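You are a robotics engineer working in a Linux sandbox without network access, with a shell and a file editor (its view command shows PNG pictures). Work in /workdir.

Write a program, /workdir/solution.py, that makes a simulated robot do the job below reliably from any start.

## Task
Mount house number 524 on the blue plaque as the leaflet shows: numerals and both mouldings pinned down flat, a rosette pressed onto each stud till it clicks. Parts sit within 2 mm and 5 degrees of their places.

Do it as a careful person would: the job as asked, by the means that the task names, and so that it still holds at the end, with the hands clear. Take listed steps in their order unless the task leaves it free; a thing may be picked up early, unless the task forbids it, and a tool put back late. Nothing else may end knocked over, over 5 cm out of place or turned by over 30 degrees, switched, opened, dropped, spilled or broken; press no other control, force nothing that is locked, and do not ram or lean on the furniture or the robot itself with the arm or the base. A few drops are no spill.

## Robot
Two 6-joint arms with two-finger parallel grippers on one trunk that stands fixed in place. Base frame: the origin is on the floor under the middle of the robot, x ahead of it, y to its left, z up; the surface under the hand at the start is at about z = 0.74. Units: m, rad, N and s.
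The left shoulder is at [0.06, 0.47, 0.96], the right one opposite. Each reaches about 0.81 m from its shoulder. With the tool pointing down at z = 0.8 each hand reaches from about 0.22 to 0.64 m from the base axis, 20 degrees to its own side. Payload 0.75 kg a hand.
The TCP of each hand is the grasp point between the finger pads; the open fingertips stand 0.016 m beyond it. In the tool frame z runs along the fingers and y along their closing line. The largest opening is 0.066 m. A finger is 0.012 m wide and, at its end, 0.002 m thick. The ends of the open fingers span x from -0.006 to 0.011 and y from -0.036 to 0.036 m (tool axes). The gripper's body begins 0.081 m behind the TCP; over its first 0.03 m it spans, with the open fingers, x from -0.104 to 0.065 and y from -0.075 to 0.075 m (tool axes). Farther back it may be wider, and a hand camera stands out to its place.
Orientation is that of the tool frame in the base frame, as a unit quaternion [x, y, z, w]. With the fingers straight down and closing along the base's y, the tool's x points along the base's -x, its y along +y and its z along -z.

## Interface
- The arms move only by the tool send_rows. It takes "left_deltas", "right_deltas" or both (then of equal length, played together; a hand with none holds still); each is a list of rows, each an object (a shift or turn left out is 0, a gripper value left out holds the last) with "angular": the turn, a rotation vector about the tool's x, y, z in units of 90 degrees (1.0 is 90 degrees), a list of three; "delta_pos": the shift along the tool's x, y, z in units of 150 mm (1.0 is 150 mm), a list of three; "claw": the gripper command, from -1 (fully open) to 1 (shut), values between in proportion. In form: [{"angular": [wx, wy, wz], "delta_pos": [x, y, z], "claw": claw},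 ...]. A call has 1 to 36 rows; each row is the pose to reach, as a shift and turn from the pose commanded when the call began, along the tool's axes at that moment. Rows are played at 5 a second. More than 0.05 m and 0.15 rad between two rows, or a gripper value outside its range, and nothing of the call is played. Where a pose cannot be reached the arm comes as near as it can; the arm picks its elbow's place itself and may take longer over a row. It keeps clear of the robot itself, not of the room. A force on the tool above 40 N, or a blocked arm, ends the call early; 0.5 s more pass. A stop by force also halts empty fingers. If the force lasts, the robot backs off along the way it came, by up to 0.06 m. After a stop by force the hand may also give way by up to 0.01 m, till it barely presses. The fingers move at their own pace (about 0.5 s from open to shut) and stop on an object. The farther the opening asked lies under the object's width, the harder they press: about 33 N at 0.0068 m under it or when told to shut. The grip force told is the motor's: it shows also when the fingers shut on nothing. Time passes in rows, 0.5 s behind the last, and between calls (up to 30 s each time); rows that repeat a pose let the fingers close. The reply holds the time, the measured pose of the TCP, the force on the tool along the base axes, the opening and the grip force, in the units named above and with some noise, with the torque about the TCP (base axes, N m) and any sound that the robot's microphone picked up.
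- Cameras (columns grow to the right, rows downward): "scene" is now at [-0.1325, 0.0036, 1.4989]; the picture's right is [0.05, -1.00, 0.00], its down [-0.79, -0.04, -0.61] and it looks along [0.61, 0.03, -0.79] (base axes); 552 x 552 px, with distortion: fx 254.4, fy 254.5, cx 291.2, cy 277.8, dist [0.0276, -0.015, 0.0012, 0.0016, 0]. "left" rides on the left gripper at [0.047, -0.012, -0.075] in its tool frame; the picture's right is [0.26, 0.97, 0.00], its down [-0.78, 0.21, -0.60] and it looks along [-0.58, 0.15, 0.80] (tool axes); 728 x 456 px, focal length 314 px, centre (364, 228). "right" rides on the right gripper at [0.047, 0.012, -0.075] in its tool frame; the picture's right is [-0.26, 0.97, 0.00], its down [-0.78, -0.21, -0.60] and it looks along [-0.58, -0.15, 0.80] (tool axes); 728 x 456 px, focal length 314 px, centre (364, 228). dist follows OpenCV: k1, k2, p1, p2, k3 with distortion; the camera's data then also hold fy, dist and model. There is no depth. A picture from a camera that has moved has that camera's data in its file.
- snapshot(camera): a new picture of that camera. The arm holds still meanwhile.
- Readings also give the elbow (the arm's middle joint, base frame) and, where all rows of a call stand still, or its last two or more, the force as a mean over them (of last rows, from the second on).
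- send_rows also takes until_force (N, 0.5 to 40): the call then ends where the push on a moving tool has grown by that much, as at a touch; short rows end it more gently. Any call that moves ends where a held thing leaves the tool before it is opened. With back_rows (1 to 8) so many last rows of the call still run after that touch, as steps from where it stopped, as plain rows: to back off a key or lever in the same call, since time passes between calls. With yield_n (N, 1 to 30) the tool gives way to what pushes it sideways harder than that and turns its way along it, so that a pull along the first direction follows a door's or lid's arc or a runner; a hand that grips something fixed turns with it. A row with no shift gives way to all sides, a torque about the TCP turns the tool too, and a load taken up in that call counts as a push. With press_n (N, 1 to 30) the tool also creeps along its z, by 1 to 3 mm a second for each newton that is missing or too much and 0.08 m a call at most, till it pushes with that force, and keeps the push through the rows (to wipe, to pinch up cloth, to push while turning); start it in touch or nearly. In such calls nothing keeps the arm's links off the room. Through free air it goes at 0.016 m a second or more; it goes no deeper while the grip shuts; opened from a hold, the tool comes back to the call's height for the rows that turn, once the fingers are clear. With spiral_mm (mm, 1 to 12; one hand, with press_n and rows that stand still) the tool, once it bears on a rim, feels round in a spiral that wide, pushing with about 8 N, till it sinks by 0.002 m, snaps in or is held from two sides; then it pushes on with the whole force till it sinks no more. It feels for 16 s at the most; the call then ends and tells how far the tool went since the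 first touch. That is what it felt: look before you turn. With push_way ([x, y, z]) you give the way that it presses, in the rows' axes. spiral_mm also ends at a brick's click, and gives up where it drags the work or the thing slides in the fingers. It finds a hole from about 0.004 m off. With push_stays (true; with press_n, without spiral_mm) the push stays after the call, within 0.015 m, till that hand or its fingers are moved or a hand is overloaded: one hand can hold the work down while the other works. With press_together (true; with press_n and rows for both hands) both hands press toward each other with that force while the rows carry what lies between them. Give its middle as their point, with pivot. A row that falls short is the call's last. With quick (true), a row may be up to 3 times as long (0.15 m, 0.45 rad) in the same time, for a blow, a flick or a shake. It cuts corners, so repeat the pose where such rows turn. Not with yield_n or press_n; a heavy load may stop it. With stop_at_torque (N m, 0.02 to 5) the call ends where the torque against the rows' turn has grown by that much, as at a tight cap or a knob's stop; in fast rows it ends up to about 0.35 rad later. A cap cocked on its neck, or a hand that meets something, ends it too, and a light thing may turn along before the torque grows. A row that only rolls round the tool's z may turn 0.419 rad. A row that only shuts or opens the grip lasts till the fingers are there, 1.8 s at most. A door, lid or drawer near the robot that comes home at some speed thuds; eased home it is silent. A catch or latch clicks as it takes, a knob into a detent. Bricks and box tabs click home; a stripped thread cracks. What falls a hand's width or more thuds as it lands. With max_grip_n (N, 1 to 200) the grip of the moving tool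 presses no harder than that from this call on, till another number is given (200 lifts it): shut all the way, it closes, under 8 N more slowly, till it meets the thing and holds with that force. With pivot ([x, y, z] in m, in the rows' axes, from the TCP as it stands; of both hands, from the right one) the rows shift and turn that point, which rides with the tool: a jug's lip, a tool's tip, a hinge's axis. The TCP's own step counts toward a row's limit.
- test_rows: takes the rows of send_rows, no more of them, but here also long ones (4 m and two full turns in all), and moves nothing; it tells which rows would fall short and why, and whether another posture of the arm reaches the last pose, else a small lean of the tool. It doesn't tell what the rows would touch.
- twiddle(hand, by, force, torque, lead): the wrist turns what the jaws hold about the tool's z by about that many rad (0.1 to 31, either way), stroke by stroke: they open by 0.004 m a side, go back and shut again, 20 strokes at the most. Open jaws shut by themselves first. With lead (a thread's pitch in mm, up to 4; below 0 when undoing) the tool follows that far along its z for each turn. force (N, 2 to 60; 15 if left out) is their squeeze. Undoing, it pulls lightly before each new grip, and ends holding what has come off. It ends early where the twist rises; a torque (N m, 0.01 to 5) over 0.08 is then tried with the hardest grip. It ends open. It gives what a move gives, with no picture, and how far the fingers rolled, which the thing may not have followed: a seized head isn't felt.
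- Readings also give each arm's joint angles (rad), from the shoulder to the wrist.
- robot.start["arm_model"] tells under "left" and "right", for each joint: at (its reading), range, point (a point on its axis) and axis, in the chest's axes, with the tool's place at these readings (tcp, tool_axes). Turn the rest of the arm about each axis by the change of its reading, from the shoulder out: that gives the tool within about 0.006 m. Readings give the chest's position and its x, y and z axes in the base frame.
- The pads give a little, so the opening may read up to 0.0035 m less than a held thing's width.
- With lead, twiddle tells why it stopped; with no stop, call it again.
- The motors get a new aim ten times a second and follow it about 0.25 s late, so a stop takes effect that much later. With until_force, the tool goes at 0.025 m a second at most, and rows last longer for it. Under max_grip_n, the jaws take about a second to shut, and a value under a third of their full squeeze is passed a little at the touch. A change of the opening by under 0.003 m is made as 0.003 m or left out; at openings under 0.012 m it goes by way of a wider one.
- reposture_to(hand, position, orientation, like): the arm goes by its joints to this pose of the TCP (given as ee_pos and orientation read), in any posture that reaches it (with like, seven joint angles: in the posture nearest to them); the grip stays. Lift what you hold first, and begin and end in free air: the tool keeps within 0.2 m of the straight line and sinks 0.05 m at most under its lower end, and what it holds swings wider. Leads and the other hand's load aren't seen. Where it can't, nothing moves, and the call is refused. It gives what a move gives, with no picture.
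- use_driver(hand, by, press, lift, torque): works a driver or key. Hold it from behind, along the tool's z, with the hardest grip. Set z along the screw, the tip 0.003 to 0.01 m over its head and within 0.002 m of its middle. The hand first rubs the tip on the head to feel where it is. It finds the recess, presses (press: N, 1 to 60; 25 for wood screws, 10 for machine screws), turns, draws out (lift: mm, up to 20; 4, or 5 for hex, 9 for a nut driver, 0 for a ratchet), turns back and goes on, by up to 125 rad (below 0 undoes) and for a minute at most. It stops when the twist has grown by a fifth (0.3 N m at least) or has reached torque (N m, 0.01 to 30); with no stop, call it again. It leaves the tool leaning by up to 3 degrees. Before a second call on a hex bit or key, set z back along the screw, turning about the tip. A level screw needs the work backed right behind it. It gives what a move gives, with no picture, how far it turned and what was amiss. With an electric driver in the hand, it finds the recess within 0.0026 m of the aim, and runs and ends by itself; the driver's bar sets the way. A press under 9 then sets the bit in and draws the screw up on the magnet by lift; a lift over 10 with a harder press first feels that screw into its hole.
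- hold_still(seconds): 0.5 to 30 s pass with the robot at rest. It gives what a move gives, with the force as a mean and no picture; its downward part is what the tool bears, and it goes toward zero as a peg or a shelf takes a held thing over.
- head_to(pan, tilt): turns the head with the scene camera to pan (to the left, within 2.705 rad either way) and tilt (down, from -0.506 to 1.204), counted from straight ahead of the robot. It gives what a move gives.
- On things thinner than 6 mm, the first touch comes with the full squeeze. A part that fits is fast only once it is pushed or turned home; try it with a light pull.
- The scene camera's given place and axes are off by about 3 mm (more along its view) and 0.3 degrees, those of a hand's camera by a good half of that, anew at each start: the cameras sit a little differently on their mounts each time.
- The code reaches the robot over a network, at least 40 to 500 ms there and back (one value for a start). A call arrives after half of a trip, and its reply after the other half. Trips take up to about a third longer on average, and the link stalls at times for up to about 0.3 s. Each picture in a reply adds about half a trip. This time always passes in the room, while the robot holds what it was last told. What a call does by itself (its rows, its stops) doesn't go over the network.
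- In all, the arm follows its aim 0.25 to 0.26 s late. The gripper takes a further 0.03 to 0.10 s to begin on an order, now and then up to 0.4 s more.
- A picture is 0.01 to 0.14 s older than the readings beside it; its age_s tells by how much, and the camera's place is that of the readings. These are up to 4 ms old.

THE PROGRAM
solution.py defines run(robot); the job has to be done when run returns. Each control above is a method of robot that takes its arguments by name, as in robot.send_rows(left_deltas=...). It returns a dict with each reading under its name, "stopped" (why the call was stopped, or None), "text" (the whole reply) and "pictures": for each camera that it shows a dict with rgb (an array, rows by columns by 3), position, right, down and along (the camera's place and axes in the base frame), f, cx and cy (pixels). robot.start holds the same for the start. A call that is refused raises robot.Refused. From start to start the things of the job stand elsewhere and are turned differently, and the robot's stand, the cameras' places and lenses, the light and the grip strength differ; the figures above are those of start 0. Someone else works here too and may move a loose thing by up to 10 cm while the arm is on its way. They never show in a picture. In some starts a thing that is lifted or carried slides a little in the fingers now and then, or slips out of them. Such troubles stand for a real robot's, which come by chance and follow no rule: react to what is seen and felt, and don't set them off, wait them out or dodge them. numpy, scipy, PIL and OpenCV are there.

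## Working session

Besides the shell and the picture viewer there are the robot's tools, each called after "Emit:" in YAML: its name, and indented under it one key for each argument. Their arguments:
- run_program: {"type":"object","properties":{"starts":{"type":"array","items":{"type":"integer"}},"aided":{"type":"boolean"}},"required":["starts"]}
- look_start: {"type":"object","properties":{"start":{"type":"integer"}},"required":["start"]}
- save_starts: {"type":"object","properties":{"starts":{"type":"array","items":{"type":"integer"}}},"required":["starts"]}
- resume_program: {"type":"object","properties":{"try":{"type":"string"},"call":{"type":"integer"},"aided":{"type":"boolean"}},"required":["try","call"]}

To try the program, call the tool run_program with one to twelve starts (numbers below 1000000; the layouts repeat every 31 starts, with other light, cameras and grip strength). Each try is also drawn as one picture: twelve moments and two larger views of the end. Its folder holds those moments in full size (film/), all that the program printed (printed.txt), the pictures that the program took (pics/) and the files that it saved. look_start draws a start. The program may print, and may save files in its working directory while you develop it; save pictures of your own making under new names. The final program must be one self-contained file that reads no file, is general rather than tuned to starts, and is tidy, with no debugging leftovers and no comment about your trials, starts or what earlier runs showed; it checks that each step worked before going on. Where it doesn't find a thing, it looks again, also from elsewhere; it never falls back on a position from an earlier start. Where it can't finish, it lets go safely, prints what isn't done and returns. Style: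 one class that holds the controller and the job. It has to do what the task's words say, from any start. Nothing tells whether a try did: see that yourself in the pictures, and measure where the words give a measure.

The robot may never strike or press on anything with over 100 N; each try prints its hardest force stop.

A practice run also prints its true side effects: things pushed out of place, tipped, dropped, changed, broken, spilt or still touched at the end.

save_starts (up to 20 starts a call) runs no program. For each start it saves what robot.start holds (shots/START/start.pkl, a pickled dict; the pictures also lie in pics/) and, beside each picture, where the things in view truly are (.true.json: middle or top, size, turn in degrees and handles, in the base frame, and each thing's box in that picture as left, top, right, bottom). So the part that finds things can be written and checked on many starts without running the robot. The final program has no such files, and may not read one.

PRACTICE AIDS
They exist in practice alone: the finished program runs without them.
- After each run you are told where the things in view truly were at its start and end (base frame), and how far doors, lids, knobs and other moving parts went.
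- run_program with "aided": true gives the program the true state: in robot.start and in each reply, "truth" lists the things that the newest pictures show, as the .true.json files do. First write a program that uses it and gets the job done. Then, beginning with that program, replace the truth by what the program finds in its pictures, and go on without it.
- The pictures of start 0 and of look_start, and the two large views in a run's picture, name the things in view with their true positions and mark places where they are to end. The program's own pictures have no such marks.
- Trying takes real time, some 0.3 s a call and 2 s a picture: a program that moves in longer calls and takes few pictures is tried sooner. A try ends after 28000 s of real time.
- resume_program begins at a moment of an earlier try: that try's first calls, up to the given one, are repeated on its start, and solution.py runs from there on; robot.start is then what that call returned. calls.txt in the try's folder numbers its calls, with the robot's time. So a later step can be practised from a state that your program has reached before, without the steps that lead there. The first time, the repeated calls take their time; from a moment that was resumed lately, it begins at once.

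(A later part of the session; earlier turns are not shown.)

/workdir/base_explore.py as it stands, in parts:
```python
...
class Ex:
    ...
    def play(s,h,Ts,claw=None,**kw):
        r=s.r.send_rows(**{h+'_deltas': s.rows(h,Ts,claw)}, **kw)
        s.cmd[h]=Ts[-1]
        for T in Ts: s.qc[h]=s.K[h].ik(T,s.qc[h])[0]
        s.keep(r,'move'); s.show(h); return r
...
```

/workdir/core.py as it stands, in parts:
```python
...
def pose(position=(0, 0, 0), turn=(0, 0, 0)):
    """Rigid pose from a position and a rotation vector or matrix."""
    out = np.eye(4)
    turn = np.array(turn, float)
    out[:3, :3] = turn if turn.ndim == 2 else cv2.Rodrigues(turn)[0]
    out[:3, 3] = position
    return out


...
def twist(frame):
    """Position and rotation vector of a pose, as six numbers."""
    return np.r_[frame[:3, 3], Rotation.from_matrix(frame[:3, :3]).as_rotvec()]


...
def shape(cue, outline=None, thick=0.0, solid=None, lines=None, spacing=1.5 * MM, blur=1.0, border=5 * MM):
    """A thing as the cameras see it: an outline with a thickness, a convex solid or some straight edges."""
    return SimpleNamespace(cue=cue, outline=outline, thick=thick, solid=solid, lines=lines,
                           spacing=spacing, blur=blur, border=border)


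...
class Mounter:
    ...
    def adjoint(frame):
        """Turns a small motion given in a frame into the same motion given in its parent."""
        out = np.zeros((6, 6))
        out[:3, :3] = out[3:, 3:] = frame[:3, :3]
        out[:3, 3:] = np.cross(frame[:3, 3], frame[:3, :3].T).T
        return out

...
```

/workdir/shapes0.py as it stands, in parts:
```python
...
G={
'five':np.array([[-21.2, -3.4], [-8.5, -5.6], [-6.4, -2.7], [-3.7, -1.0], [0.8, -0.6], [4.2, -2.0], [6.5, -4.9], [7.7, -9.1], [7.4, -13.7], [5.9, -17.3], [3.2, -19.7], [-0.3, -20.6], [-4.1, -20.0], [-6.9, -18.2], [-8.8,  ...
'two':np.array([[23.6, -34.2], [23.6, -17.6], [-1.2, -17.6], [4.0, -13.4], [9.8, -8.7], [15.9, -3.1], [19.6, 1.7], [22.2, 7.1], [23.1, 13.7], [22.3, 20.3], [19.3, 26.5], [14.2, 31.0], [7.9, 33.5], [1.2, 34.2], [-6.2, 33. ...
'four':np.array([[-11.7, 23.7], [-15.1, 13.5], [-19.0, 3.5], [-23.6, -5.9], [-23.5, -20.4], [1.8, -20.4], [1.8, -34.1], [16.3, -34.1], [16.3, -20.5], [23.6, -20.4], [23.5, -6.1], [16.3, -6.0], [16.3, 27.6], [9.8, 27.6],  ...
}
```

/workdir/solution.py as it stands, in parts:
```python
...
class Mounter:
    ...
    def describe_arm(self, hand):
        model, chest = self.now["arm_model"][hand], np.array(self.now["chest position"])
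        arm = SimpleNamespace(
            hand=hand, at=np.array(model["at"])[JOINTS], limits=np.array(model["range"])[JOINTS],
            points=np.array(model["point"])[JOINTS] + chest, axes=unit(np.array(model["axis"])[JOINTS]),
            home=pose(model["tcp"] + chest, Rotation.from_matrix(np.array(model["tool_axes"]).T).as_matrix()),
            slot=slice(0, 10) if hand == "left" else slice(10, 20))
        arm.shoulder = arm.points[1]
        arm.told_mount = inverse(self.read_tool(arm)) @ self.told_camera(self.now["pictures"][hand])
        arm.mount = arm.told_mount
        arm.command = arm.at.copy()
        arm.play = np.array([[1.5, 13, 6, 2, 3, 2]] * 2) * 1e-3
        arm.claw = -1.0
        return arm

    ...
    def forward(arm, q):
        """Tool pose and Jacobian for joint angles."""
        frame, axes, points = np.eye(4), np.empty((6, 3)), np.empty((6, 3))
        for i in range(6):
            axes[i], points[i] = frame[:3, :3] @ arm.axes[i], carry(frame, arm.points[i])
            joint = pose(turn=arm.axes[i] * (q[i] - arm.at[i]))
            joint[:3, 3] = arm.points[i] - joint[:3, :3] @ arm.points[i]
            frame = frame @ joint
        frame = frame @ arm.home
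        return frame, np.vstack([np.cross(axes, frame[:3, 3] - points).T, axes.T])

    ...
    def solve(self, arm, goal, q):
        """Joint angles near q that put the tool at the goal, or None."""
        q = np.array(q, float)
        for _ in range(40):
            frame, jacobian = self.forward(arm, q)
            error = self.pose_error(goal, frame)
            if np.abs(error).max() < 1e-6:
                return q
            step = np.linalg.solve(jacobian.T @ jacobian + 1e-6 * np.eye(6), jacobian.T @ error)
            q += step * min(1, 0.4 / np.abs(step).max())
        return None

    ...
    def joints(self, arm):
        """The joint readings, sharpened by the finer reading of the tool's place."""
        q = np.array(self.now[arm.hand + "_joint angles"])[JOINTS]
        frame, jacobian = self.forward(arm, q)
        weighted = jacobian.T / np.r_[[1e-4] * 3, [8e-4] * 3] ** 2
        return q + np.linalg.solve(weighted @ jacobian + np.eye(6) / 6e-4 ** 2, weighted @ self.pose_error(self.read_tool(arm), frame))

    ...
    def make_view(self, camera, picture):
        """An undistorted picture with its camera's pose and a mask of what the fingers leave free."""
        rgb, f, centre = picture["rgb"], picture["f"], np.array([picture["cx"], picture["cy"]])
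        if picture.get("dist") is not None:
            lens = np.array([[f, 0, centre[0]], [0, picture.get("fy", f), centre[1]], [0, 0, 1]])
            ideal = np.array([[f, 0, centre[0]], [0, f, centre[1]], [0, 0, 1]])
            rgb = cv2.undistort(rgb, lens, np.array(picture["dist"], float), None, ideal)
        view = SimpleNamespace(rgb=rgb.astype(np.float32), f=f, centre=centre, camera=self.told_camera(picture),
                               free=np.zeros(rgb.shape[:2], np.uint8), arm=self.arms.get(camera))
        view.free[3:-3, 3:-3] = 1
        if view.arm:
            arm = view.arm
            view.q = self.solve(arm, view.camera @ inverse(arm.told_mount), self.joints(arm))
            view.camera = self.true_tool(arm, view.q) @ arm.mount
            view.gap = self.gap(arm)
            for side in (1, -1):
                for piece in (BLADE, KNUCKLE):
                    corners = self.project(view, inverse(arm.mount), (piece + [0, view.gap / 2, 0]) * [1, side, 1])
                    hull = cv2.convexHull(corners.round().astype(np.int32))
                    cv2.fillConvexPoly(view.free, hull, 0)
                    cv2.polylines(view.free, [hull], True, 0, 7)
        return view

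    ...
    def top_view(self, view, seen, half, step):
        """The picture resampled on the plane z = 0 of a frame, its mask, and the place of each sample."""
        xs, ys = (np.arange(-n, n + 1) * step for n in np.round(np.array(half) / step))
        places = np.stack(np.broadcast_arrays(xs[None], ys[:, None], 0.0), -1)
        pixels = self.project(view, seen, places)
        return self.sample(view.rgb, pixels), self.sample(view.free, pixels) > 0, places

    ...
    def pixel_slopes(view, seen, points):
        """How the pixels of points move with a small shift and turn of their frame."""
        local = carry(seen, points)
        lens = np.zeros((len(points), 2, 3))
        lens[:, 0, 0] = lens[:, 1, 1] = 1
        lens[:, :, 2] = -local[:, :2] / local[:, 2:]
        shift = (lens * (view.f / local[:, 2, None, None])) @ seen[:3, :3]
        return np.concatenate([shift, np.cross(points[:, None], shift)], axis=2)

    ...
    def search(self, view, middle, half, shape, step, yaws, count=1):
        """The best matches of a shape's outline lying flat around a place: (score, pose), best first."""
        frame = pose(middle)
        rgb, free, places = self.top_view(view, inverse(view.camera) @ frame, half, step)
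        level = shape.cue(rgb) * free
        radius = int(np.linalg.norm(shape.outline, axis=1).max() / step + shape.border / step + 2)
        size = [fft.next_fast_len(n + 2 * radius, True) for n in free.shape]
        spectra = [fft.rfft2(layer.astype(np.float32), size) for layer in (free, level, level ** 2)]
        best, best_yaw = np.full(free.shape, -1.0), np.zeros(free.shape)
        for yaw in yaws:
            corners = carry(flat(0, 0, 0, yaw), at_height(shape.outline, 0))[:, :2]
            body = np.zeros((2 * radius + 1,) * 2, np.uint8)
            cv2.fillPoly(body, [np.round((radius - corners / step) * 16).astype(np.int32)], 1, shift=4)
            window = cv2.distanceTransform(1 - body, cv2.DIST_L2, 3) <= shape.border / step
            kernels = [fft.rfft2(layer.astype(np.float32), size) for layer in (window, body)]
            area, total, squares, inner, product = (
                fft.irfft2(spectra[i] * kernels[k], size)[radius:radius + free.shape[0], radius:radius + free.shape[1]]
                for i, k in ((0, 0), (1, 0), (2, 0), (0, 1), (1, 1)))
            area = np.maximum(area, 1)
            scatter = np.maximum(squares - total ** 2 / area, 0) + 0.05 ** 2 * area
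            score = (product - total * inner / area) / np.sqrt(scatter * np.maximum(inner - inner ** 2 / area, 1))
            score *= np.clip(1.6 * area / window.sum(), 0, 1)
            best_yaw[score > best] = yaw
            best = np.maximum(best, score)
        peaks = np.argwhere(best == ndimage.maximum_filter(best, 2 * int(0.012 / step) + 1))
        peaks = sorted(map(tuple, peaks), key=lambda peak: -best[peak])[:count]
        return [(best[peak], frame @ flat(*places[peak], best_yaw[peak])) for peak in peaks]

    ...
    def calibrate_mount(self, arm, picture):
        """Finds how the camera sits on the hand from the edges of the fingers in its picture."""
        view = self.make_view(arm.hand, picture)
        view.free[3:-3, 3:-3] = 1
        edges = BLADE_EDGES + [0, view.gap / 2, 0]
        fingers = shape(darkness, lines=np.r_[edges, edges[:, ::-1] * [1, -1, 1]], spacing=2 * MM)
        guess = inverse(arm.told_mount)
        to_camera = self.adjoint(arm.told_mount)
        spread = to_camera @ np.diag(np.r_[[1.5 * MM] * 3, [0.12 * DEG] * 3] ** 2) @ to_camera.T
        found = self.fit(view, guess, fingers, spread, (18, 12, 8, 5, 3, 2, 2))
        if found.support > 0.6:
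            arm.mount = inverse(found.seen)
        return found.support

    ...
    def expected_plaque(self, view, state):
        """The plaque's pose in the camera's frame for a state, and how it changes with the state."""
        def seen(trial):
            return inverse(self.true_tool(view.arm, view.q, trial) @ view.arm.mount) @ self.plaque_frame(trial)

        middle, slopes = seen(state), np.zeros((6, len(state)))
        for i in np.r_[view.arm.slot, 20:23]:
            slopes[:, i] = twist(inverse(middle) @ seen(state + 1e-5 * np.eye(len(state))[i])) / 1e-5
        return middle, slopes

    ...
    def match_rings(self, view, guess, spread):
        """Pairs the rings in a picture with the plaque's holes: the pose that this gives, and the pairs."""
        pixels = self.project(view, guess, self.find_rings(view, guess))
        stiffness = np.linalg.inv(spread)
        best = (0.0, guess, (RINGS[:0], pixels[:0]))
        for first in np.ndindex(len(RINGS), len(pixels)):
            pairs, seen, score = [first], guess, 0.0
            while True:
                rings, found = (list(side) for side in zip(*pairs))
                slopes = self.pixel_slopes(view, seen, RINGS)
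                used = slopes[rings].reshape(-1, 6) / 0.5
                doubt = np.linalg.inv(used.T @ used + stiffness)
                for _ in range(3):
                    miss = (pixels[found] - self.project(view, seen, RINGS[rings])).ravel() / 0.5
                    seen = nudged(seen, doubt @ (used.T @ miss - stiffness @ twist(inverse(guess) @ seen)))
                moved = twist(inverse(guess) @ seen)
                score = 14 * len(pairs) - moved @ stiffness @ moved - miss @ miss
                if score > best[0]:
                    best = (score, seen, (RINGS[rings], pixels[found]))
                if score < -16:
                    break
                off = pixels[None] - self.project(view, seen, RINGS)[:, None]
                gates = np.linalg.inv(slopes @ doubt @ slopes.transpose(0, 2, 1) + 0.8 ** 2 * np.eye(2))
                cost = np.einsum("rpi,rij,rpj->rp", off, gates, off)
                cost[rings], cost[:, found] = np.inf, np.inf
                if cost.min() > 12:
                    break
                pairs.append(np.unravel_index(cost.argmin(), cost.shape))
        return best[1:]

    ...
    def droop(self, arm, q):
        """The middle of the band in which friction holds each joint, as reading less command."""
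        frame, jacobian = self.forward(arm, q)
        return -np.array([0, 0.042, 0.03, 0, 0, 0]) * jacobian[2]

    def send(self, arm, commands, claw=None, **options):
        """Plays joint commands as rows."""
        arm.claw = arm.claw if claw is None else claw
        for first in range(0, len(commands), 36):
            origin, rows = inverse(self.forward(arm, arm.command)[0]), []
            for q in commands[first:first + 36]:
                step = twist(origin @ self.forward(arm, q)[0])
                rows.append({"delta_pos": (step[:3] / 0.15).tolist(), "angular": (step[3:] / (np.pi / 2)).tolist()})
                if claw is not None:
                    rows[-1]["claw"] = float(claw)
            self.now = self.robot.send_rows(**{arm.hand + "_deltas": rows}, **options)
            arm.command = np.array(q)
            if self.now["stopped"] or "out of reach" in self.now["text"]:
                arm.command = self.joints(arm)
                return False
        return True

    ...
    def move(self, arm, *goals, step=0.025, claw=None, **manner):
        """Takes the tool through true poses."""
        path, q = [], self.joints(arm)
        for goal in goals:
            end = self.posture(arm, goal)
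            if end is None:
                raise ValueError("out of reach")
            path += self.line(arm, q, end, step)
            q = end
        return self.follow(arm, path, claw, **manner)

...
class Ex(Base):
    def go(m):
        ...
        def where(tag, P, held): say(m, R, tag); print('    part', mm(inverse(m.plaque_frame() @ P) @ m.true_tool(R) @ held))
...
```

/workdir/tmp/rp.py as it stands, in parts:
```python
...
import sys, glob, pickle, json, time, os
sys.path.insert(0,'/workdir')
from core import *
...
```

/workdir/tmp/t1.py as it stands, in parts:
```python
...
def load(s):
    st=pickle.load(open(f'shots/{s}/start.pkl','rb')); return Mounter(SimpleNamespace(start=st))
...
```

```bash
cd /workdir && cp core.py core_old.py && mkdir -p src && cat > src/a_head.py <<'E'
"""Mounts house number 524 on the blue plaque: three numerals, two mouldings, four rosettes.

The arms read their own pose only roughly, so every reach ends on what the hand's camera sees. The plaque, whose
shape is known, also serves to learn each arm's errors. Where a place on it is out of easy reach, the plaque is first
drawn nearer by one of its studs.
"""
from types import SimpleNamespace

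import cv2
import numpy as np
from scipy import fft, ndimage
from scipy.spatial.transform import Rotation

MM = 1e-3
DEG = np.pi / 180


def pose(position=(0, 0, 0), turn=(0, 0, 0)):
    """Rigid pose from a position and a rotation vector or matrix."""
    out = np.eye(4)
    turn = np.array(turn, float)
    out[:3, :3] = turn if turn.ndim == 2 else cv2.Rodrigues(turn)[0]
    out[:3, 3] = position
    return out


def flat(x, y, z, yaw):
    """Level pose, or an array of them."""
    x, y, z, yaw = np.broadcast_arrays(x, y, z, yaw)
    out = np.tile(np.eye(4), x.shape + (1, 1))
    out[..., 0, 0] = out[..., 1, 1] = np.cos(yaw)
    out[..., 1, 0], out[..., 0, 1] = np.sin(yaw), -np.sin(yaw)
    out[..., :3, 3] = np.stack([x, y, z], -1)
    return out


def inverse(frame):
    return np.linalg.inv(frame)


def twist(frame):
    """Position and rotation vector of a pose, as six numbers."""
    return np.r_[frame[:3, 3], Rotation.from_matrix(frame[:3, :3]).as_rotvec()]


def adjoint(frame):
    """Turns a small motion given in a frame into the same motion given in its parent."""
    out = np.zeros((6, 6))
    out[:3, :3] = out[3:, 3:] = frame[:3, :3]
    out[:3, 3:] = np.cross(frame[:3, 3], frame[:3, :3].T).T
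    return out


def doubt(millimetres, degrees, frame=np.eye(4)):
    """Covariance of a pose whose shifts and turns are unsure by so much along the axes of a frame."""
    sizes = np.r_[np.ones(3) * millimetres * MM, np.ones(3) * degrees * DEG]
    return adjoint(frame) @ np.diag(sizes ** 2) @ adjoint(frame).T


def nudged(frame, step):
    return frame @ pose(step[:3], step[3:])


def raised(frame, height):
    return pose((0, 0, height)) @ frame


def heading(frame):
    return np.arctan2(frame[..., 1, 0], frame[..., 0, 0])


def carry(frame, points):
    """Points given in a frame, or in each of an array of frames, as its parent sees them."""
    if np.ndim(points) == 1:
        return frame[..., :3, :3] @ points + frame[..., :3, 3]
    return points @ np.swapaxes(frame[..., :3, :3], -1, -2) + frame[..., None, :3, 3]


def unit(vectors):
    return vectors / np.maximum(np.linalg.norm(vectors, axis=-1, keepdims=True), 1e-12)


def at_height(points, z):
    return np.c_[points, np.full(len(points), z)]


def wrap(angle):
    return (angle + np.pi) % (2 * np.pi) - np.pi


def circle(radius):
    angles = np.arange(0, 360, 15) * DEG
    return radius * np.c_[np.cos(angles), np.sin(angles)]


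def rectangle(half_length, half_width):
    return np.array([(-1, -1), (1, -1), (1, 1), (-1, 1)]) * (half_length, half_width)


def lathed(*profile):
    """Points on a round body with the given radii and heights in millimetres."""
    return np.vstack([at_height(circle(radius), z) for radius, z in profile]) * MM


def whiteness(rgb):
    return np.log(rgb.min(-1) + 12)


def darkness(rgb):
    return -np.log(rgb.max(-1) + 12)


def goldness(rgb):
    return np.log((rgb[..., 0] + 12) / (rgb[..., 2] + 12))


def blueness(rgb):
    return -goldness(rgb)


def shape(cue, outline=None, thick=0.0, solid=None, lines=None, spacing=1.5 * MM, blur=1.0, border=5 * MM):
    """A thing as the cameras see it: an outline with a thickness, a convex solid or some straight edges."""
    return SimpleNamespace(cue=cue, outline=outline, thick=thick, solid=solid, lines=lines,
                           spacing=spacing, blur=blur, border=border)


# The robot. Points of the hand are in the tool's frame.
JOINTS = [0, 1, 3, 4, 5, 6]
SLIGHT = np.array([0.4, 0.6, 0.8, 2.0, 1.5, 2.0]) * 1e-3
FULL_OPEN = 0.066
TIP = np.array([2.3, 0, 16.5]) * MM
WRIST = np.array([0, 0, -0.2])
PALM = at_height(rectangle(0.085, 0.075) - (0.02, 0), -0.081)
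BLADE = np.array([(7.5, 0.5, 17.5), (8, 2.5, 17.5), (-2.2, 0.5, 17.6), (-2.2, 2, 17.6), (-30, 8, -60), (-30, 27, -60),
                  (13.8, 17.2, -14), (16, 27, -40), (19, 6, -38), (18, 8, -60)]) * MM
BLADE_EDGES = np.array([[(12.72, 14.36, -8), (8.25, 2.83, 16)], [(6, 0.49, 17.47), (-1.49, 0.49, 17.61)],
                        [(-4.07, 0.98, 12), (-17.32, 4.6, -25)]]) * MM
KNUCKLE = np.array([(x, y, z) for x, z in ((14, -37), (21, -39), (25.5, -44), (25, -51), (19, -58), (15, -66), (0, -66))
                    for y in (6, 27)]) * MM
FINGERS_DOWN = pose(turn=np.diag([-1.0, 1, -1]))


def pointing(point, yaw, lean=0.0):
    """Tool pose with the fingertips at a point, closing across the yaw and leaning along it."""
    return flat(*point, yaw) @ pose(turn=(0, -lean, 0)) @ FINGERS_DOWN @ pose(-TIP)


# The table, and the plaque in its own frame: x to the right along its face, y up towards the hanger.
TABLE = 0.74
TABLE_FREE = (0.2, 0.73)
CRUISE = TABLE + 0.07
FACE = TABLE + 18.9 * MM
BOARD = np.array([(s * (189.6 - 25.9 * (i % 2)), s * 21.8 * (i - 3)) for s in (1, -1) for i in range(7)]) * MM
HANGER = np.array([0, 77, -17]) * MM
RIM = at_height(np.vstack([BOARD, [(0, 0.09)], [(x, y) for x in np.linspace(-0.16, 0.16, 11) for y in (-0.066, 0.066)]]), 0)
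RINGS = at_height(np.array([(-100, 51), (100, 51), (-100, -51), (100, -51), (-66, 29.85), (-66, -26),
                            (4, 29.7), (4, -26), (70.6, 29.85), (76.1, -26)]), 0.4) * MM
STUDS = at_height(rectangle(140, 46), 0) * MM
STUD_WIDTH = 8.4 * MM
DRAG_RADIUS = 0.175
PLAQUE = shape(blueness, BOARD, 18.4 * MM, spacing=4 * MM, blur=2.0, border=20 * MM)
STUD = shape(goldness, solid=lathed((3.15, 5.5), (4.4, 3.3)), blur=2.0)
TRAYS = {"left": shape(goldness, rectangle(0.115, 0.12), border=25 * MM),
         "right": shape(goldness, rectangle(0.115, 0.14), border=25 * MM)}


# The parts. Each has its origin in the middle of its top.
def grips(point, yaws, leans):
    """Tool poses, in a part's frame, that take it at a point; a leaning fingertip stays a little higher."""
    return np.array([pointing(np.add(point, (0, 0, 2.5 * abs(np.sin(lean * DEG)))) * MM, yaw * DEG, lean * DEG)
                     for yaw in yaws for lean in leans])


LEANS = (-24, -16, -8, 0, 8, 16, 24, 32, 40)


def numeral(waist, pins, corners):
    outline = np.reshape(corners, (-1, 2)) * MM
    return SimpleNamespace(
        hand="left", shape=shape(whiteness, outline), body=np.vstack([at_height(outline, z) for z in (0, -0.01)]),
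        pins=at_height(np.array(pins), -20) * MM, turns=np.zeros(1), grips=grips((0, waist, -7), (-90, 90), LEANS),
        width=46 * MM, openings=(FULL_OPEN, FULL_OPEN), rest=TABLE + 24.5 * MM, tilts=(0, -18 * DEG, 18 * DEG),
        loose=((3, 1.5, 3), (1.5, 5, 2.5)), entry=10 * MM, snaps=False)


FIVE = numeral(-12, [(4, 29.85), (4, -26)], [
@FIVE@])
TWO = numeral(12, [(4, 29.7), (4, -26)], [
@TWO@])
FOUR = numeral(-12.8, [(0.6, 29.85), (6.1, -26)], [
@FOUR@])
BAR = np.array([(x, side * y, z) for x in np.linspace(-115, 115, 11) for side in (1, -1)
                for y, z in ((4.5, 0), (6, -1.5), (6, -10))]) * MM
MOULDING = SimpleNamespace(
    hand="right", shape=shape(goldness, rectangle(0.115, 0.006), solid=BAR, blur=2.0), body=BAR,
    pins=np.array([(-100, 0, -20), (100, 0, -20)]) * MM, turns=np.array([0, np.pi]), grips=grips((0, 0, -7), (0, 180), LEANS),
    width=11.2 * MM, openings=(0.036, 0.02), rest=TABLE + 24.5 * MM, tilts=(0,),
    loose=((0.6, 0.5, 1), (0.3, 2, 0.4)), entry=10 * MM, snaps=False)
CAP = lathed((9.9, -12), (9.9, -3.4), (8, -1.06), (4, -0.4), (0.1, 0))
ROSETTE = SimpleNamespace(
    hand="right", shape=shape(goldness, circle(0.0105), solid=CAP, spacing=1 * MM, blur=1.5), body=CAP,
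    pins=np.array([(0, 0, -12)]) * MM, turns=np.arange(0, 360, 30) * DEG, grips=grips((0, 0, -9), range(0, 360, 30), LEANS[3:]),
    width=19 * MM, openings=(0.044, 0.034), rest=TABLE + 16 * MM, tilts=(0,),
    loose=((2, 0.7, 2), (0.5, 3, 0.5)), entry=5.5 * MM, snaps=True)

# The leaflet's steps, in its order: name, part, and its place on the plaque in millimetres.
STEPS = [("numeral 5", FIVE, (-70, 0, 10.9)), ("numeral 2", TWO, (0, 0, 10.9)), ("numeral 4", FOUR, (70, 0, 10.9)),
         ("upper moulding", MOULDING, (0, 51, 10.9)), ("lower moulding", MOULDING, (0, -51, 10.9)),
         ("upper left rosette", ROSETTE, (-140, 46, 12)), ("upper right rosette", ROSETTE, (140, 46, 12)),
         ("lower left rosette", ROSETTE, (-140, -46, 12)), ("lower right rosette", ROSETTE, (140, -46, 12))]
FEELERS = np.array([(0, 0), (0, 0), (1.5, 0), (-1.5, 0), (0, 1.5), (0, -1.5), (3, 0), (-3, 0)]) * MM


E
python3 - <<'E'
import sys,textwrap; sys.path.insert(0,'/workdir')
from shapes0 import G
s=open('/workdir/src/a_head.py').read()
for k,v in G.items():
    t=', '.join(f'({x:g},~{y:g})' for x,y in (v*1e3).round(1))
    s=s.replace('@'+k.upper()+'@',textwrap.fill(t,120,initial_indent='    ',subsequent_indent='    ',break_on_hyphens=False).replace('~',' '))
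open('/workdir/src/a_head.py','w').write(s)
E
python3 - <<'E'
import json,glob,numpy as np
o=[]
for s in range(31):
    for f in glob.glob(f'/workdir/shots/{s}/pics/*.true.json'):
        j=json.load(open(f)); L=j if isinstance(j,list) else j.get('things',j)
        t=[t for t in L if 'leaflet' in t['name']]
        if t: o.append((s,t[0]['centre'][:2],t[0]['yaw'])); break
print(o)
E
ls start0/pics; ls tmp/*.png | head -20
```

```text
[(16, [0.809, 0.084], -93.0)]
000_left.json
000_left.png
000_right.json
000_right.png
000_scene.json
000_scene.png
tmp/m.png
tmp/m2.png
tmp/ov0.png
tmp/ov1.png
```

```bash
cd /workdir && ls src && python3 -c "
exec(open('src/a_head.py').read()); print(len(FIVE.grips), len(ROSETTE.grips), FIVE.shape.outline.shape)" && sed -n '/^FIVE/,/^BAR/p' src/a_head.py && python3 - <<'E'
import pickle
s=pickle.load(open('/workdir/shots/0/start.pkl','rb')); print(s.keys()); print({k:(v if k!='rgb' else v.shape) for k,v in s['pictures']['left'].items()})
E
```

```text
a_head.py
18 72 (39, 2)
FIVE = numeral(-12, [(4, 29.85), (4, -26)], [
    (-21.2, -3.4), (-8.5, -5.6), (-6.4, -2.7), (-3.7, -1), (0.8, -0.6), (4.2, -2), (6.5, -4.9), (7.7, -9.1),
    (7.4, -13.7), (5.9, -17.3), (3.2, -19.7), (-0.3, -20.6), (-4.1, -20), (-6.9, -18.2), (-8.8, -15.1), (-9.5, -11.2),
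    (-23.7, -11.2), (-22.8, -18.7), (-19.8, -25.3), (-14.4, -30.5), (-7.4, -33.3), (1.4, -34.1), (8.2, -33.2),
    (14.7, -30), (19.7, -24.7), (22.7, -18.4), (23.7, -11.2), (23, -3.4), (20.6, 2.9), (16.3, 8.1), (10.7, 11.1),
    (4.7, 12), (-0.5, 11.4), (-4.8, 9.6), (-7.4, 7.6), (-6.7, 17.4), (19.5, 17.5), (19.5, 34), (-18.8, 34.1)])
TWO = numeral(12, [(4, 29.7), (4, -26)], [
    (23.6, -34.2), (23.6, -17.6), (-1.2, -17.6), (4, -13.4), (9.8, -8.7), (15.9, -3.1), (19.6, 1.7), (22.2, 7.1),
    (23.1, 13.7), (22.3, 20.3), (19.3, 26.5), (14.2, 31), (7.9, 33.5), (1.2, 34.2), (-6.2, 33.6), (-12.8, 31.3),
    (-18, 27.4), (-21.7, 21.6), (-23.3, 15.3), (-23.4, 9.1), (-8.5, 9.2), (-8.4, 13.5), (-7, 17), (-4.6, 19.4),
    (-0.9, 20.3), (2.9, 19.7), (5.3, 17.6), (6.7, 14.3), (5.9, 10.1), (3.3, 6.5), (-2.3, 0.8), (-9.6, -6), (-16.6, -13),
    (-20.4, -18), (-22.6, -22.4), (-23.5, -27.1), (-23.6, -34.2)])
FOUR = numeral(-12.8, [(0.6, 29.85), (6.1, -26)], [
    (-11.7, 23.7), (-15.1, 13.5), (-19, 3.5), (-23.6, -5.9), (-23.5, -20.4), (1.8, -20.4), (1.8, -34.1), (16.3, -34.1),
    (16.3, -20.5), (23.6, -20.4), (23.5, -6.1), (16.3, -6), (16.3, 27.6), (9.8, 27.6), (8.1, 22), (5.2, 14.8),
    (1.8, 7.7), (1.7, -5.9), (-12.9, -6), (-6.3, 4), (-1.4, 13), (2.3, 21.2), (4.7, 27.9), (6.1, 34.1), (-9, 34)])
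BAR = np.array([(x, side * y, z) for x in np.linspace(-115, 115, 11) for side in (1, -1)
dict_keys(['stopped', 'text', 't', 'left_ee_pos', 'left_orientation', 'left_contact_force', 'left_ft_torque', 'left_finger_gap', 'left_grasp_force', 'left_joint angles', 'left_elbow', 'right_ee_pos', 'right_orientation', 'right_contact_force', 'right_ft_torque', 'right_finger_gap', 'right_grasp_force', 'right_joint angles', 'right_elbow', 'chest position', 'chest axes', 'head pan, tilt', 'pictures', 'arm_model'])
{'position': array([0.2979, 0.0608, 1.0787]), 'right': array([-0.2513,  0.9677,  0.0152]), 'down': array([0.7807, 0.1934, 0.5943]), 'along': array([ 0.5723,  0.1612, -0.8041]), 'f': 314.1, 'cx': 364.0, 'cy': 228.0, 'age_s': 0.049, 'rgb': (456, 728, 3)}
```

```bash
cd /workdir && cat > src/b_arm.py <<'E'
class Mounter:
    """The controller and the job. A check that fails raises RuntimeError, and the step is begun anew."""

    def __init__(self, robot):
        self.robot = robot
        self.now = robot.start
        self.arms = {hand: self.describe_arm(hand) for hand in ("left", "right")}
        # Ten error terms for each arm, then the plaque's x, y and yaw, with their covariance.
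        self.state = np.zeros(23)
        self.spread = np.diag(np.r_[[0.05] * 6, [0.03] * 4, [0.05] * 6, [0.03] * 4, 1, 1, 1] ** 2)
        self.steps = [SimpleNamespace(name=name, part=part, seat=pose(np.array(place) * MM), done=False, last_seen=None)
                      for name, part, place in STEPS]
        self.trays = {}
        self.snapped = False

    # ------------------------------------------------------------------ kinematics

    def describe_arm(self, hand):
        model, chest, picture = self.now["arm_model"][hand], np.array(self.now["chest position"]), self.now["pictures"][hand]
        arm = SimpleNamespace(
            hand=hand, at=np.array(model["at"])[JOINTS], limits=np.array(model["range"])[JOINTS],
            points=np.array(model["point"])[JOINTS] + chest, axes=unit(np.array(model["axis"])[JOINTS]),
            home=pose(model["tcp"] + chest, Rotation.from_matrix(np.array(model["tool_axes"]).T).as_matrix()),
            slot=slice(0, 10) if hand == "left" else slice(10, 20), play=np.array([[1.5, 15, 6, 2, 3, 2]] * 2) * 1e-3,
            first_picture=picture, load=None, parked=False, in_step=False, calibrated=False)
        arm.shoulder = arm.points[1]
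        arm.command = arm.at.copy()
        arm.mount = arm.told_mount = inverse(self.read_tool(arm)) @ self.told_camera(picture)
        return arm

    @staticmethod
    def forward(arm, q):
        """Tool pose and Jacobian for joint angles."""
        frame, axes, points = np.eye(4), np.empty((6, 3)), np.empty((6, 3))
        for i in range(6):
            axes[i], points[i] = frame[:3, :3] @ arm.axes[i], carry(frame, arm.points[i])
            joint = pose(turn=arm.axes[i] * (q[i] - arm.at[i]))
            joint[:3, 3] = arm.points[i] - joint[:3, :3] @ arm.points[i]
            frame = frame @ joint
        frame = frame @ arm.home
        return frame, np.vstack([np.cross(axes, frame[:3, 3] - points).T, axes.T])

    @staticmethod
    def pose_error(goal, frame):
        return np.r_[goal[:3, 3] - frame[:3, 3], twist(goal @ inverse(frame))[3:]]

    def solve(self, arm, goal, q):
        """Joint angles near q that put the tool at the goal, or None."""
        q = np.array(q, float)
        for _ in range(40):
            frame, jacobian = self.forward(arm, q)
            error = self.pose_error(goal, frame)
            if np.abs(error).max() < 1e-6:
                return q
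            step = np.linalg.solve(jacobian.T @ jacobian + 1e-6 * np.eye(6), jacobian.T @ error)
            q += step * min(1, 0.4 / np.abs(step).max())
        return None

    def bend(self, arm, q, state=None):
        """How far the true joint angles lie from the ones that are read: offsets, and sag under gravity."""
        terms = (self.state if state is None else state)[arm.slot]
        frame, jacobian = self.forward(arm, q)
        lever = jacobian[2] - 0.12 * np.cross(jacobian[3:].T, frame[:3, 2])[:, 2]
        return terms[:6] + np.r_[0, terms[6:], 0] * lever

    def true_tool(self, arm, q=None, state=None):
        q = self.joints(arm) if q is None else q
        return self.forward(arm, q + self.bend(arm, q, state))[0]

    def read_tool(self, arm):
        turn = Rotation.from_quat(self.now[arm.hand + "_orientation"]).as_matrix()
        return pose(self.now[arm.hand + "_ee_pos"], turn)

    def joints(self, arm):
        """The joint readings, sharpened by the finer reading of the tool's place."""
        q = np.array(self.now[arm.hand + "_joint angles"])[JOINTS]
        frame, jacobian = self.forward(arm, q)
        weighted = jacobian.T / np.r_[[1e-4] * 3, [8e-4] * 3] ** 2
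        miss = self.pose_error(self.read_tool(arm), frame)
        return q + np.linalg.solve(weighted @ jacobian + np.eye(6) / 6e-4 ** 2, weighted @ miss)

    def gap(self, arm):
        return self.now[arm.hand + "_finger_gap"]

    def push(self, arm):
        return self.now[arm.hand + "_contact_force"][2]

    def posture(self, arm, goal, near=None):
        """Joint readings at which the tool is truly at the goal, or None if that is out of reach."""
        wrist = carry(goal, WRIST) - arm.shoulder
        if not 0.2 < np.linalg.norm(wrist) < 0.602:
            return None
        side, azimuth = np.sign(arm.axes[0, 2]), np.arctan2(wrist[1], wrist[0])
        seed = np.array([side * azimuth, 0.5, 1.3, 0, 1.34, side * wrap(azimuth - heading(goal @ FINGERS_DOWN))])
        q = self.solve(arm, goal, seed if near is None else near + self.bend(arm, near))
        if q is None:
            return None
        q -= self.bend(arm, q - self.bend(arm, q))
        if near is None:
            q[5] = wrap(q[5])
        inside = np.all(q > arm.limits[:, 0] + 0.03) and np.all(q < arm.limits[:, 1] - 0.03)
        return q if inside and q[2] > 0.15 else None

    @staticmethod
    def strain(arm, tools):
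        """How awkward tool poses are for an arm: near 0 is easy, infinite is not to be tried."""
        wrist = carry(tools, WRIST) - arm.shoulder
        reach = np.linalg.norm(wrist, axis=-1)
        roll = np.abs(wrap(np.arctan2(wrist[..., 1], wrist[..., 0]) - heading(tools) + np.pi))
        lean = np.arccos(np.clip(-tools[..., 2, 2], -1, 1))
        palm = carry(tools, PALM)
        cost = ((np.maximum(reach - 0.55, 0) / 0.035) ** 2 + (np.maximum(0.43 - reach, 0) / 0.06) ** 2
                + (lean / 0.35) ** 2 + 0.04 * roll ** 2 + (np.maximum(palm[..., 0].max(-1) - TABLE_FREE[1], 0) / 0.02) ** 2)
        allowed = ((reach < 0.587) & (roll < 2.75) & (tools[..., 0, 3] > TABLE_FREE[0] + 0.04)
                   & (palm[..., 2].min(-1) > TABLE + 0.035))
        return np.where(allowed, cost, np.inf)

    # ------------------------------------------------------------------ motion

    def droop(self, arm, q):
        """The middle of the band in which friction holds each joint, as reading less command."""
        return -np.array([0, 0.032, 0.026, 0, 0, 0]) * self.forward(arm, q)[1][2]

    def send(self, arm, commands, opening=None):
        """Plays joint commands as rows."""
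        arm.parked = False
        for first in range(0, len(commands), 26):
            origin, rows = inverse(self.forward(arm, arm.command)[0]), []
            for q in commands[first:first + 26]:
                step = twist(origin @ self.forward(arm, q)[0])
                rows.append({"delta_pos": (step[:3] / 0.15).tolist(), "angular": (step[3:] / (np.pi / 2)).tolist()})
                if opening is not None:
                    rows[-1]["claw"] = float(np.clip(1 - 2 * opening / FULL_OPEN, -1, 1))
            self.now = self.robot.send_rows(**{arm.hand + "_deltas": rows})
            arm.command = np.array(q)
            self.snapped |= any(line.startswith("heard") and "snap" in line for line in self.now["text"].splitlines())
            if self.now["stopped"] or "out of reach" in self.now["text"]:
                arm.command, arm.in_step = self.joints(arm), False
                raise RuntimeError(self.now["stopped"] or "a row was out of reach")

    def get_in_step(self, arm):
        """Gives the arm an absolute command, from which its rows can count again."""
        q = self.joints(arm)
        arm.command, arm.in_step = q - self.droop(arm, q), True
        frame = self.forward(arm, arm.command)[0]
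        self.now = self.robot.reposture_to(
            hand=arm.hand, position=frame[:3, 3].tolist(), orientation=Rotation.from_matrix(frame[:3, :3]).as_quat().tolist(),
            like=list(self.now[arm.hand + "_joint angles"]))

    def follow(self, arm, path, ease=False, learn=0.0, opening=None):
        """Leads the joints along a path, each command ahead by the joint's play, and learns that play from where they stop."""
        start = last = self.joints(arm)
        way, commands = np.zeros(6), []
        if ease:
            way = np.sign(path[-1] - start) * (np.abs(path[-1] - start) > SLIGHT)
            commands.append((arm.command + start - self.droop(arm, start) + way * np.where(way > 0, *arm.play)) / 2)
        for q in path:
            going = np.abs(q - last) > SLIGHT
            way, last = np.where(going, np.sign(q - last), way), np.where(going, q, last)
            commands.append(q - self.droop(arm, q) + way * np.where(way > 0, *arm.play))
        self.send(arm, commands + commands[-1:], opening)
        short = way * (path[-1] - self.joints(arm))
        arm.play += learn * np.clip(short, -0.006, 0.006) * [way > 0, way < 0]

    def route(self, arm, q, goal, stride):
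        """Joint angles that take the wrist straight to a goal and turn the tool about the upright, so that a load stays level."""
        end = self.posture(arm, goal)
        if end is None:
            raise RuntimeError("out of reach")
        start = self.true_tool(arm, q)
        by_joints = np.sign(arm.axes[0, 2]) * ((end - q)[0] - (end - q)[5])
        swing = by_joints + wrap(heading(goal) - heading(start) - by_joints)
        rest = twist(inverse(start) @ flat(0, 0, 0, -swing) @ goal)[3:]
        wrist = carry(start, WRIST)
        shift = carry(goal, WRIST) - wrist
        length = max(np.linalg.norm(shift), np.linalg.norm(goal[:3, 3] - start[:3, 3]))
        count = int(np.ceil(max(length / stride, np.hypot(swing, np.linalg.norm(rest)) / 0.1, 1)))
        path = []
        for share in np.arange(1, count + 1) / count:
            frame = flat(0, 0, 0, share * swing) @ start @ pose(turn=share * rest)
            frame[:3, 3] += wrist + share * shift - carry(frame, WRIST)
            frame[2, 3] = start[2, 3] + share * (goal[2, 3] - start[2, 3])
            path.append(self.posture(arm, frame, path[-1] if path else q))
            if path[-1] is None:
                count = int(np.ceil(max(np.abs(end - q).sum() / 0.08, count)))
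                return list(np.linspace(q, end, count + 1)[1:])
        return path

    def move(self, arm, *goals, stride=0.025, **manner):
        """Takes the tool through true poses."""
        path = [self.joints(arm)]
        for goal in goals:
            path += self.route(arm, path[-1], goal, stride)
        self.follow(arm, path[1:], **manner)

    def creep(self, arm, goal, learn=0.5):
        """A short, slow move, which the sticky joints follow best."""
        self.move(arm, goal, stride=2.5 * MM, ease=True, learn=learn)

    def relax(self, arm):
        """Takes the tension out of the arm where it stands."""
        self.follow(arm, [self.joints(arm)])

    def set_fingers(self, arm, opening):
        self.send(arm, [arm.command] * 4, opening)

    def tip_height(self, tool):
        return carry(tool, TIP)[2]

    def rise(self, arm):
        """Lifts the hand straight up to cruising height, slowly at first."""
        here = self.true_tool(arm)
        missing = CRUISE - self.tip_height(here)
        if missing > 0.012:
            start = self.joints(arm)
            try:
                path = self.route(arm, start, raised(here, min(missing, 0.018)), 0.004)
                path += self.route(arm, path[-1], raised(here, missing), 0.015)
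            except RuntimeError:
                path = list(np.linspace(start, start - [0, missing / 0.5, 0, 0, 0, 0], 8)[1:])
            self.follow(arm, path, ease=True)
        if not arm.in_step:
            self.get_in_step(arm)

    def travel(self, arm, goal):
        """Goes to a pose at cruising height or above, with the other arm out of the way."""
        for other in self.arms.values():
            if other is not arm:
                self.park(other)
        self.fly(arm, goal)

    def fly(self, arm, goal):
        self.rise(arm)
        above = raised(goal, max(CRUISE - self.tip_height(goal), 0))
        self.move(arm, above, opening=None if arm.load else FULL_OPEN)
        if above[2, 3] > goal[2, 3] + 2 * MM:
            self.move(arm, goal, stride=0.006, ease=True, learn=0.3)

    def park(self, arm):
        if not arm.parked:
            self.fly(arm, pointing((0.38, 1.15 * arm.shoulder[1], TABLE + (0.11 if arm.load else 0.17)), 0))
            arm.parked = True

E
cat > src/c_see.py <<'E'
    # ------------------------------------------------------------------ pictures

    @staticmethod
    def told_camera(picture):
        axes = np.array([picture["right"], picture["down"], picture["along"]]).T
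        return pose(picture["position"], Rotation.from_matrix(axes).as_matrix())

    def look(self, camera):
        return self.make_view(camera, self.robot.snapshot(camera=camera)["pictures"][camera])

    def make_view(self, camera, picture):
        """An undistorted picture with its camera's pose and a mask of what the fingers leave free."""
        rgb, f, centre = picture["rgb"], picture["f"], np.array([picture["cx"], picture["cy"]])
        if picture.get("dist") is not None:
            lens = np.array([[f, 0, centre[0]], [0, picture.get("fy", f), centre[1]], [0, 0, 1]])
            ideal = np.array([[f, 0, centre[0]], [0, f, centre[1]], [0, 0, 1]])
            rgb = cv2.undistort(rgb, lens, np.array(picture["dist"], float), None, ideal)
        arm = self.arms.get(camera)
        view = SimpleNamespace(rgb=rgb.astype(np.float32), f=f, centre=centre, camera=self.told_camera(picture), arm=arm,
                               free=np.pad(np.ones(np.subtract(rgb.shape[:2], 6), np.uint8), 3))
        if arm:
            view.q = self.joints(arm)
            view.camera = self.true_tool(arm, view.q) @ arm.mount
            view = self.without_fingers(view, self.gap(arm))
        return view

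    def without(self, view, *bodies):
        """The view with convex bodies masked out, each given as its pose in the camera's frame and its points."""
        free = view.free.copy()
        for seen, points in bodies:
            points = points[carry(seen, points)[:, 2] > 0.01]
            if len(points):
                hull = cv2.convexHull(self.project(view, seen, points).round().astype(np.int32))
                cv2.fillConvexPoly(free, hull, 0)
                cv2.polylines(free, [hull], True, 0, 7)
        return SimpleNamespace(**{**vars(view), "free": free})

    def without_fingers(self, view, gap):
        return self.without(view, *[(inverse(view.arm.mount), (piece + [0, gap / 2, 0]) * [1, side, 1])
                                    for side in (1, -1) for piece in (BLADE, KNUCKLE)])

    def without_load(self, view):
        load = view.arm.load
        return self.without(view, (inverse(view.arm.mount) @ load.held, load.part.body)) if load else view

    @staticmethod
    def project(view, seen, points):
        local = carry(seen, points)
        return local[..., :2] / np.maximum(local[..., 2:], 1e-3) * view.f + view.centre

    @staticmethod
    def sample(image, pixels):
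        pixels = np.clip(pixels, -9, 9999).astype(np.float32)
        return cv2.remap(image, pixels[..., 0], pixels[..., 1], cv2.INTER_LINEAR)

    def top_view(self, view, seen, half, step):
        """The picture resampled on the plane z = 0 of a frame, its mask, and the place of each sample."""
        xs, ys = (np.arange(-n, n + 1) * step for n in np.round(np.array(half) / step))
        places = np.stack(np.broadcast_arrays(xs[None], ys[:, None], 0.0), -1)
        pixels = self.project(view, seen, places)
        return self.sample(view.rgb, pixels), self.sample(view.free, pixels) > 0, places

    def blank_view(self, arm):
        """What the hand's camera will have free, with the fingers open or round their load."""
        view = self.make_view(arm.hand, arm.first_picture)
        view.free[12:-12, 12:-12] = 1
        view.free = cv2.erode(view.free, np.ones((19, 19), np.uint8))
        return self.without_load(self.without_fingers(view, self.gap(arm) if arm.load else FULL_OPEN))

    def clarity(self, view, cameras, points):
        """How well each of some points on the table would show from each of some camera poses, from 0 to 1."""
        rays = points - cameras[:, None, :3, 3]
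        distance = np.linalg.norm(rays, axis=2)
        visible = self.sample(view.free, self.project(view, inverse(cameras), points)) > 0
        return visible * np.clip(-rays[..., 2] / distance * 3 - 1.1, 0, 1) * np.minimum(0.25 / distance, 1) ** 2

    def vantage(self, arm, points, worth, height, yaws=np.arange(0, 360, 45) * DEG):
        """An easy tool pose, with the fingertips so high above the table, that shows most of what is worth seeing."""
        x, y, yaw = (grid.ravel() for grid in np.meshgrid(np.arange(0.27, 0.66, 0.04), np.arange(-0.66, 0.67, 0.04), yaws))
        tools = np.vstack([flat(x, y, TABLE + height, yaw) @ pointing((0, 0, 0), 0, lean) for lean in (0, 0.3)])
        strain = self.strain(arm, tools)
        tools, strain = tools[strain < 2], strain[strain < 2]
        shown = self.clarity(self.blank_view(arm), tools @ arm.mount, points) @ worth
        turning = np.abs(wrap(heading(tools) - heading(self.true_tool(arm))))
        for best in np.argsort(-shown * (1 - 0.08 * strain - 0.03 * turning)):
            if self.posture(arm, tools[best]) is not None:
                return tools[best]
        raise RuntimeError("no place to look from")

    # ------------------------------------------------------------------ fitting shapes to pictures

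    def silhouette(self, view, seen, shape):
        """Points on the edges by which a shape shows against its background, their pixels and outward normals."""
        outward = -1
        if shape.solid is not None:
            solid = shape.solid[carry(seen, shape.solid)[:, 2] > 0.01]
            solid = solid if len(solid) > 2 else shape.solid
            order = cv2.convexHull(self.project(view, seen, solid).astype(np.float32), returnPoints=False)[:, 0]
            start, end, outward = solid[order], solid[np.roll(order, -1)], 1
        elif shape.lines is not None:
            start, end = shape.lines[:, 0], shape.lines[:, 1]
        else:
            start = at_height(shape.outline, 0)
            end = np.roll(start, -1, 0)
        counts = np.maximum(np.round(np.linalg.norm(end - start, axis=1) / shape.spacing), 1).astype(int)
        edge = np.repeat(np.arange(len(start)), counts)
        share = np.concatenate([(np.arange(n) + 0.5) / n for n in counts])
        points, along = start[edge] + (end - start)[edge] * share[:, None], unit(end - start)[edge]
        if shape.thick:
            eye = inverse(seen)[:3, 3]
            facing = ((eye - points)[:, :2] * along[:, [1, 0]] * [1, -1]).sum(1) > 0
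            foot = points - [0, 0, shape.thick]
            polygon, clear = (shape.outline / MM).astype(np.float32), facing.copy()
            for rise in (0.3, 0.65, 1.0):
                ray = (foot + (eye - foot) * rise * shape.thick / (eye[2] + shape.thick)) / MM
                clear &= [cv2.pointPolygonTest(polygon, (x, y), False) < 0 for x, y, _ in ray]
            points, along = np.where(facing[:, None], foot, points)[clear | ~facing], along[clear | ~facing]
        pixels = self.project(view, seen, points)
        tangent = unit(self.project(view, seen, points + 1e-4 * along) - pixels)
        return points, pixels, outward * tangent[:, [1, 0]] * [1, -1]

    def find_edges(self, view, seen, shape, reach):
        """A shape's visible edge points, the pixels where the picture has those edges, their normals, and how plain they are."""
        points, pixels, normals = self.silhouette(view, seen, shape)
        visible = np.all([self.sample(view.free, (pixels + k * normals)[None])[0] > 0 for k in (-2, 2)], axis=0)
        points, pixels, normals = points[visible], pixels[visible], normals[visible]
        if not visible.any():
            return points, pixels, normals, np.zeros(0)
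        steps = np.arange(-reach - 3, reach + 3.1, 0.5)
        line = pixels[:, None] + steps[:, None] * normals[:, None]
        across = (normals[:, [1, 0]] * [1, -1])[:, None]
        profile = sum(self.sample(view.rgb, line + k * across) for k in (-1, 0, 1)) / 3
        slope = np.linalg.norm(ndimage.gaussian_filter1d(profile, 1.6, axis=1, order=1), axis=2)
        level = shape.cue(ndimage.gaussian_filter1d(profile, 1.2, axis=1))
        free = self.sample(view.free, line) > 0
        drop = (level[:, 2:-10] - level[:, 10:-2]) * free[:, 2:-10] * free[:, 10:-2]
        before, peak, after = slope[:, 5:-7], slope[:, 6:-6], slope[:, 7:-5]
        score = np.clip(drop, 0, 0.8) * (peak >= before) * (peak > after) * np.sqrt(peak)
        best = np.arange(len(pixels)), (score * np.exp(-(steps[6:-6] / reach) ** 2)).argmax(1)
        curve = np.minimum(before[best] + after[best] - 2 * peak[best], -1e-6)
        offset = steps[6:-6][best[1]] + np.clip(0.25 * (before[best] - after[best]) / curve, -0.5, 0.5)
        plain = np.clip((drop[best] - 0.08) / 0.25, 0, 1) * (score[best] > 0)
        return points, pixels + offset[:, None] * normals, normals, plain

    @staticmethod
    def pixel_slopes(view, seen, points):
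        """How the pixels of points move with a small shift and turn of their frame."""
        local = carry(seen, points)
        lens = np.zeros((len(points), 2, 3))
        lens[:, 0, 0] = lens[:, 1, 1] = 1
        lens[:, :, 2] = -local[:, :2] / local[:, 2:]
        shift = (lens * (view.f / local[:, 2, None, None])) @ seen[:3, :3]
        return np.concatenate([shift, np.cross(points[:, None], shift)], axis=2)

    def fit(self, pieces, guess, spread, reaches, marks=None, start=None):
        """Refines a thing's pose in the camera's frame on the edges of its pieces (view, shape, pose on the thing).

        The result tells what share of the edge points agree, and how many of them face each of the thing's four sides.
        """
        view, seen, stiffness = pieces[0][0], guess if start is None else start, np.linalg.inv(spread)
        for reach in reaches:
            edges = []
            for masked, outline, place in pieces:
                points, found, normals, plain = self.find_edges(masked, seen @ place, outline, reach)
                edges.append((carry(place, points), found, normals, plain, np.full(len(points), outline.blur)))
            points, found, normals, plain, blur = (np.concatenate(column) for column in zip(*edges))
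            for _ in range(4):
                misses = ((found - self.project(view, seen, points)) * normals).sum(1)
                facing = (self.pixel_slopes(view, seen, points) * normals[:, :, None]).sum(1)
                miss, slopes, weight = misses, facing, plain / (1 + (misses / (0.3 * reach)) ** 2) ** 2 / blur ** 2
                if marks is not None:
                    off = marks[1] - self.project(view, seen, marks[0])
                    trust = 1 / (1 + (off ** 2).sum(1) / (0.5 * reach) ** 2) ** 2 / 0.25 ** 2
                    slopes = np.vstack([slopes, self.pixel_slopes(view, seen, marks[0]).reshape(-1, 6)])
                    miss, weight = np.r_[miss, off.ravel()], np.r_[weight, np.repeat(trust, 2)]
                info = (slopes.T * weight) @ slopes
                pull = (slopes.T * weight) @ miss - stiffness @ twist(inverse(guess) @ seen)
                seen = nudged(seen, np.linalg.solve(info + stiffness, pull))
        agree = (np.abs(misses) < 1.0) & (plain > 0.2)
        sides = (unit(facing[agree, :2]) @ np.array([(1, -1, 0, 0), (0, 0, 1, -1)]) > 0.6).sum(0)
        return SimpleNamespace(seen=seen, frame=view.camera @ seen, info=info, count=int(agree.sum()), sides=sides,
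                               support=agree.sum() / max(len(agree), 1))

    def search(self, view, middle, half, shape, step, yaws, count=1):
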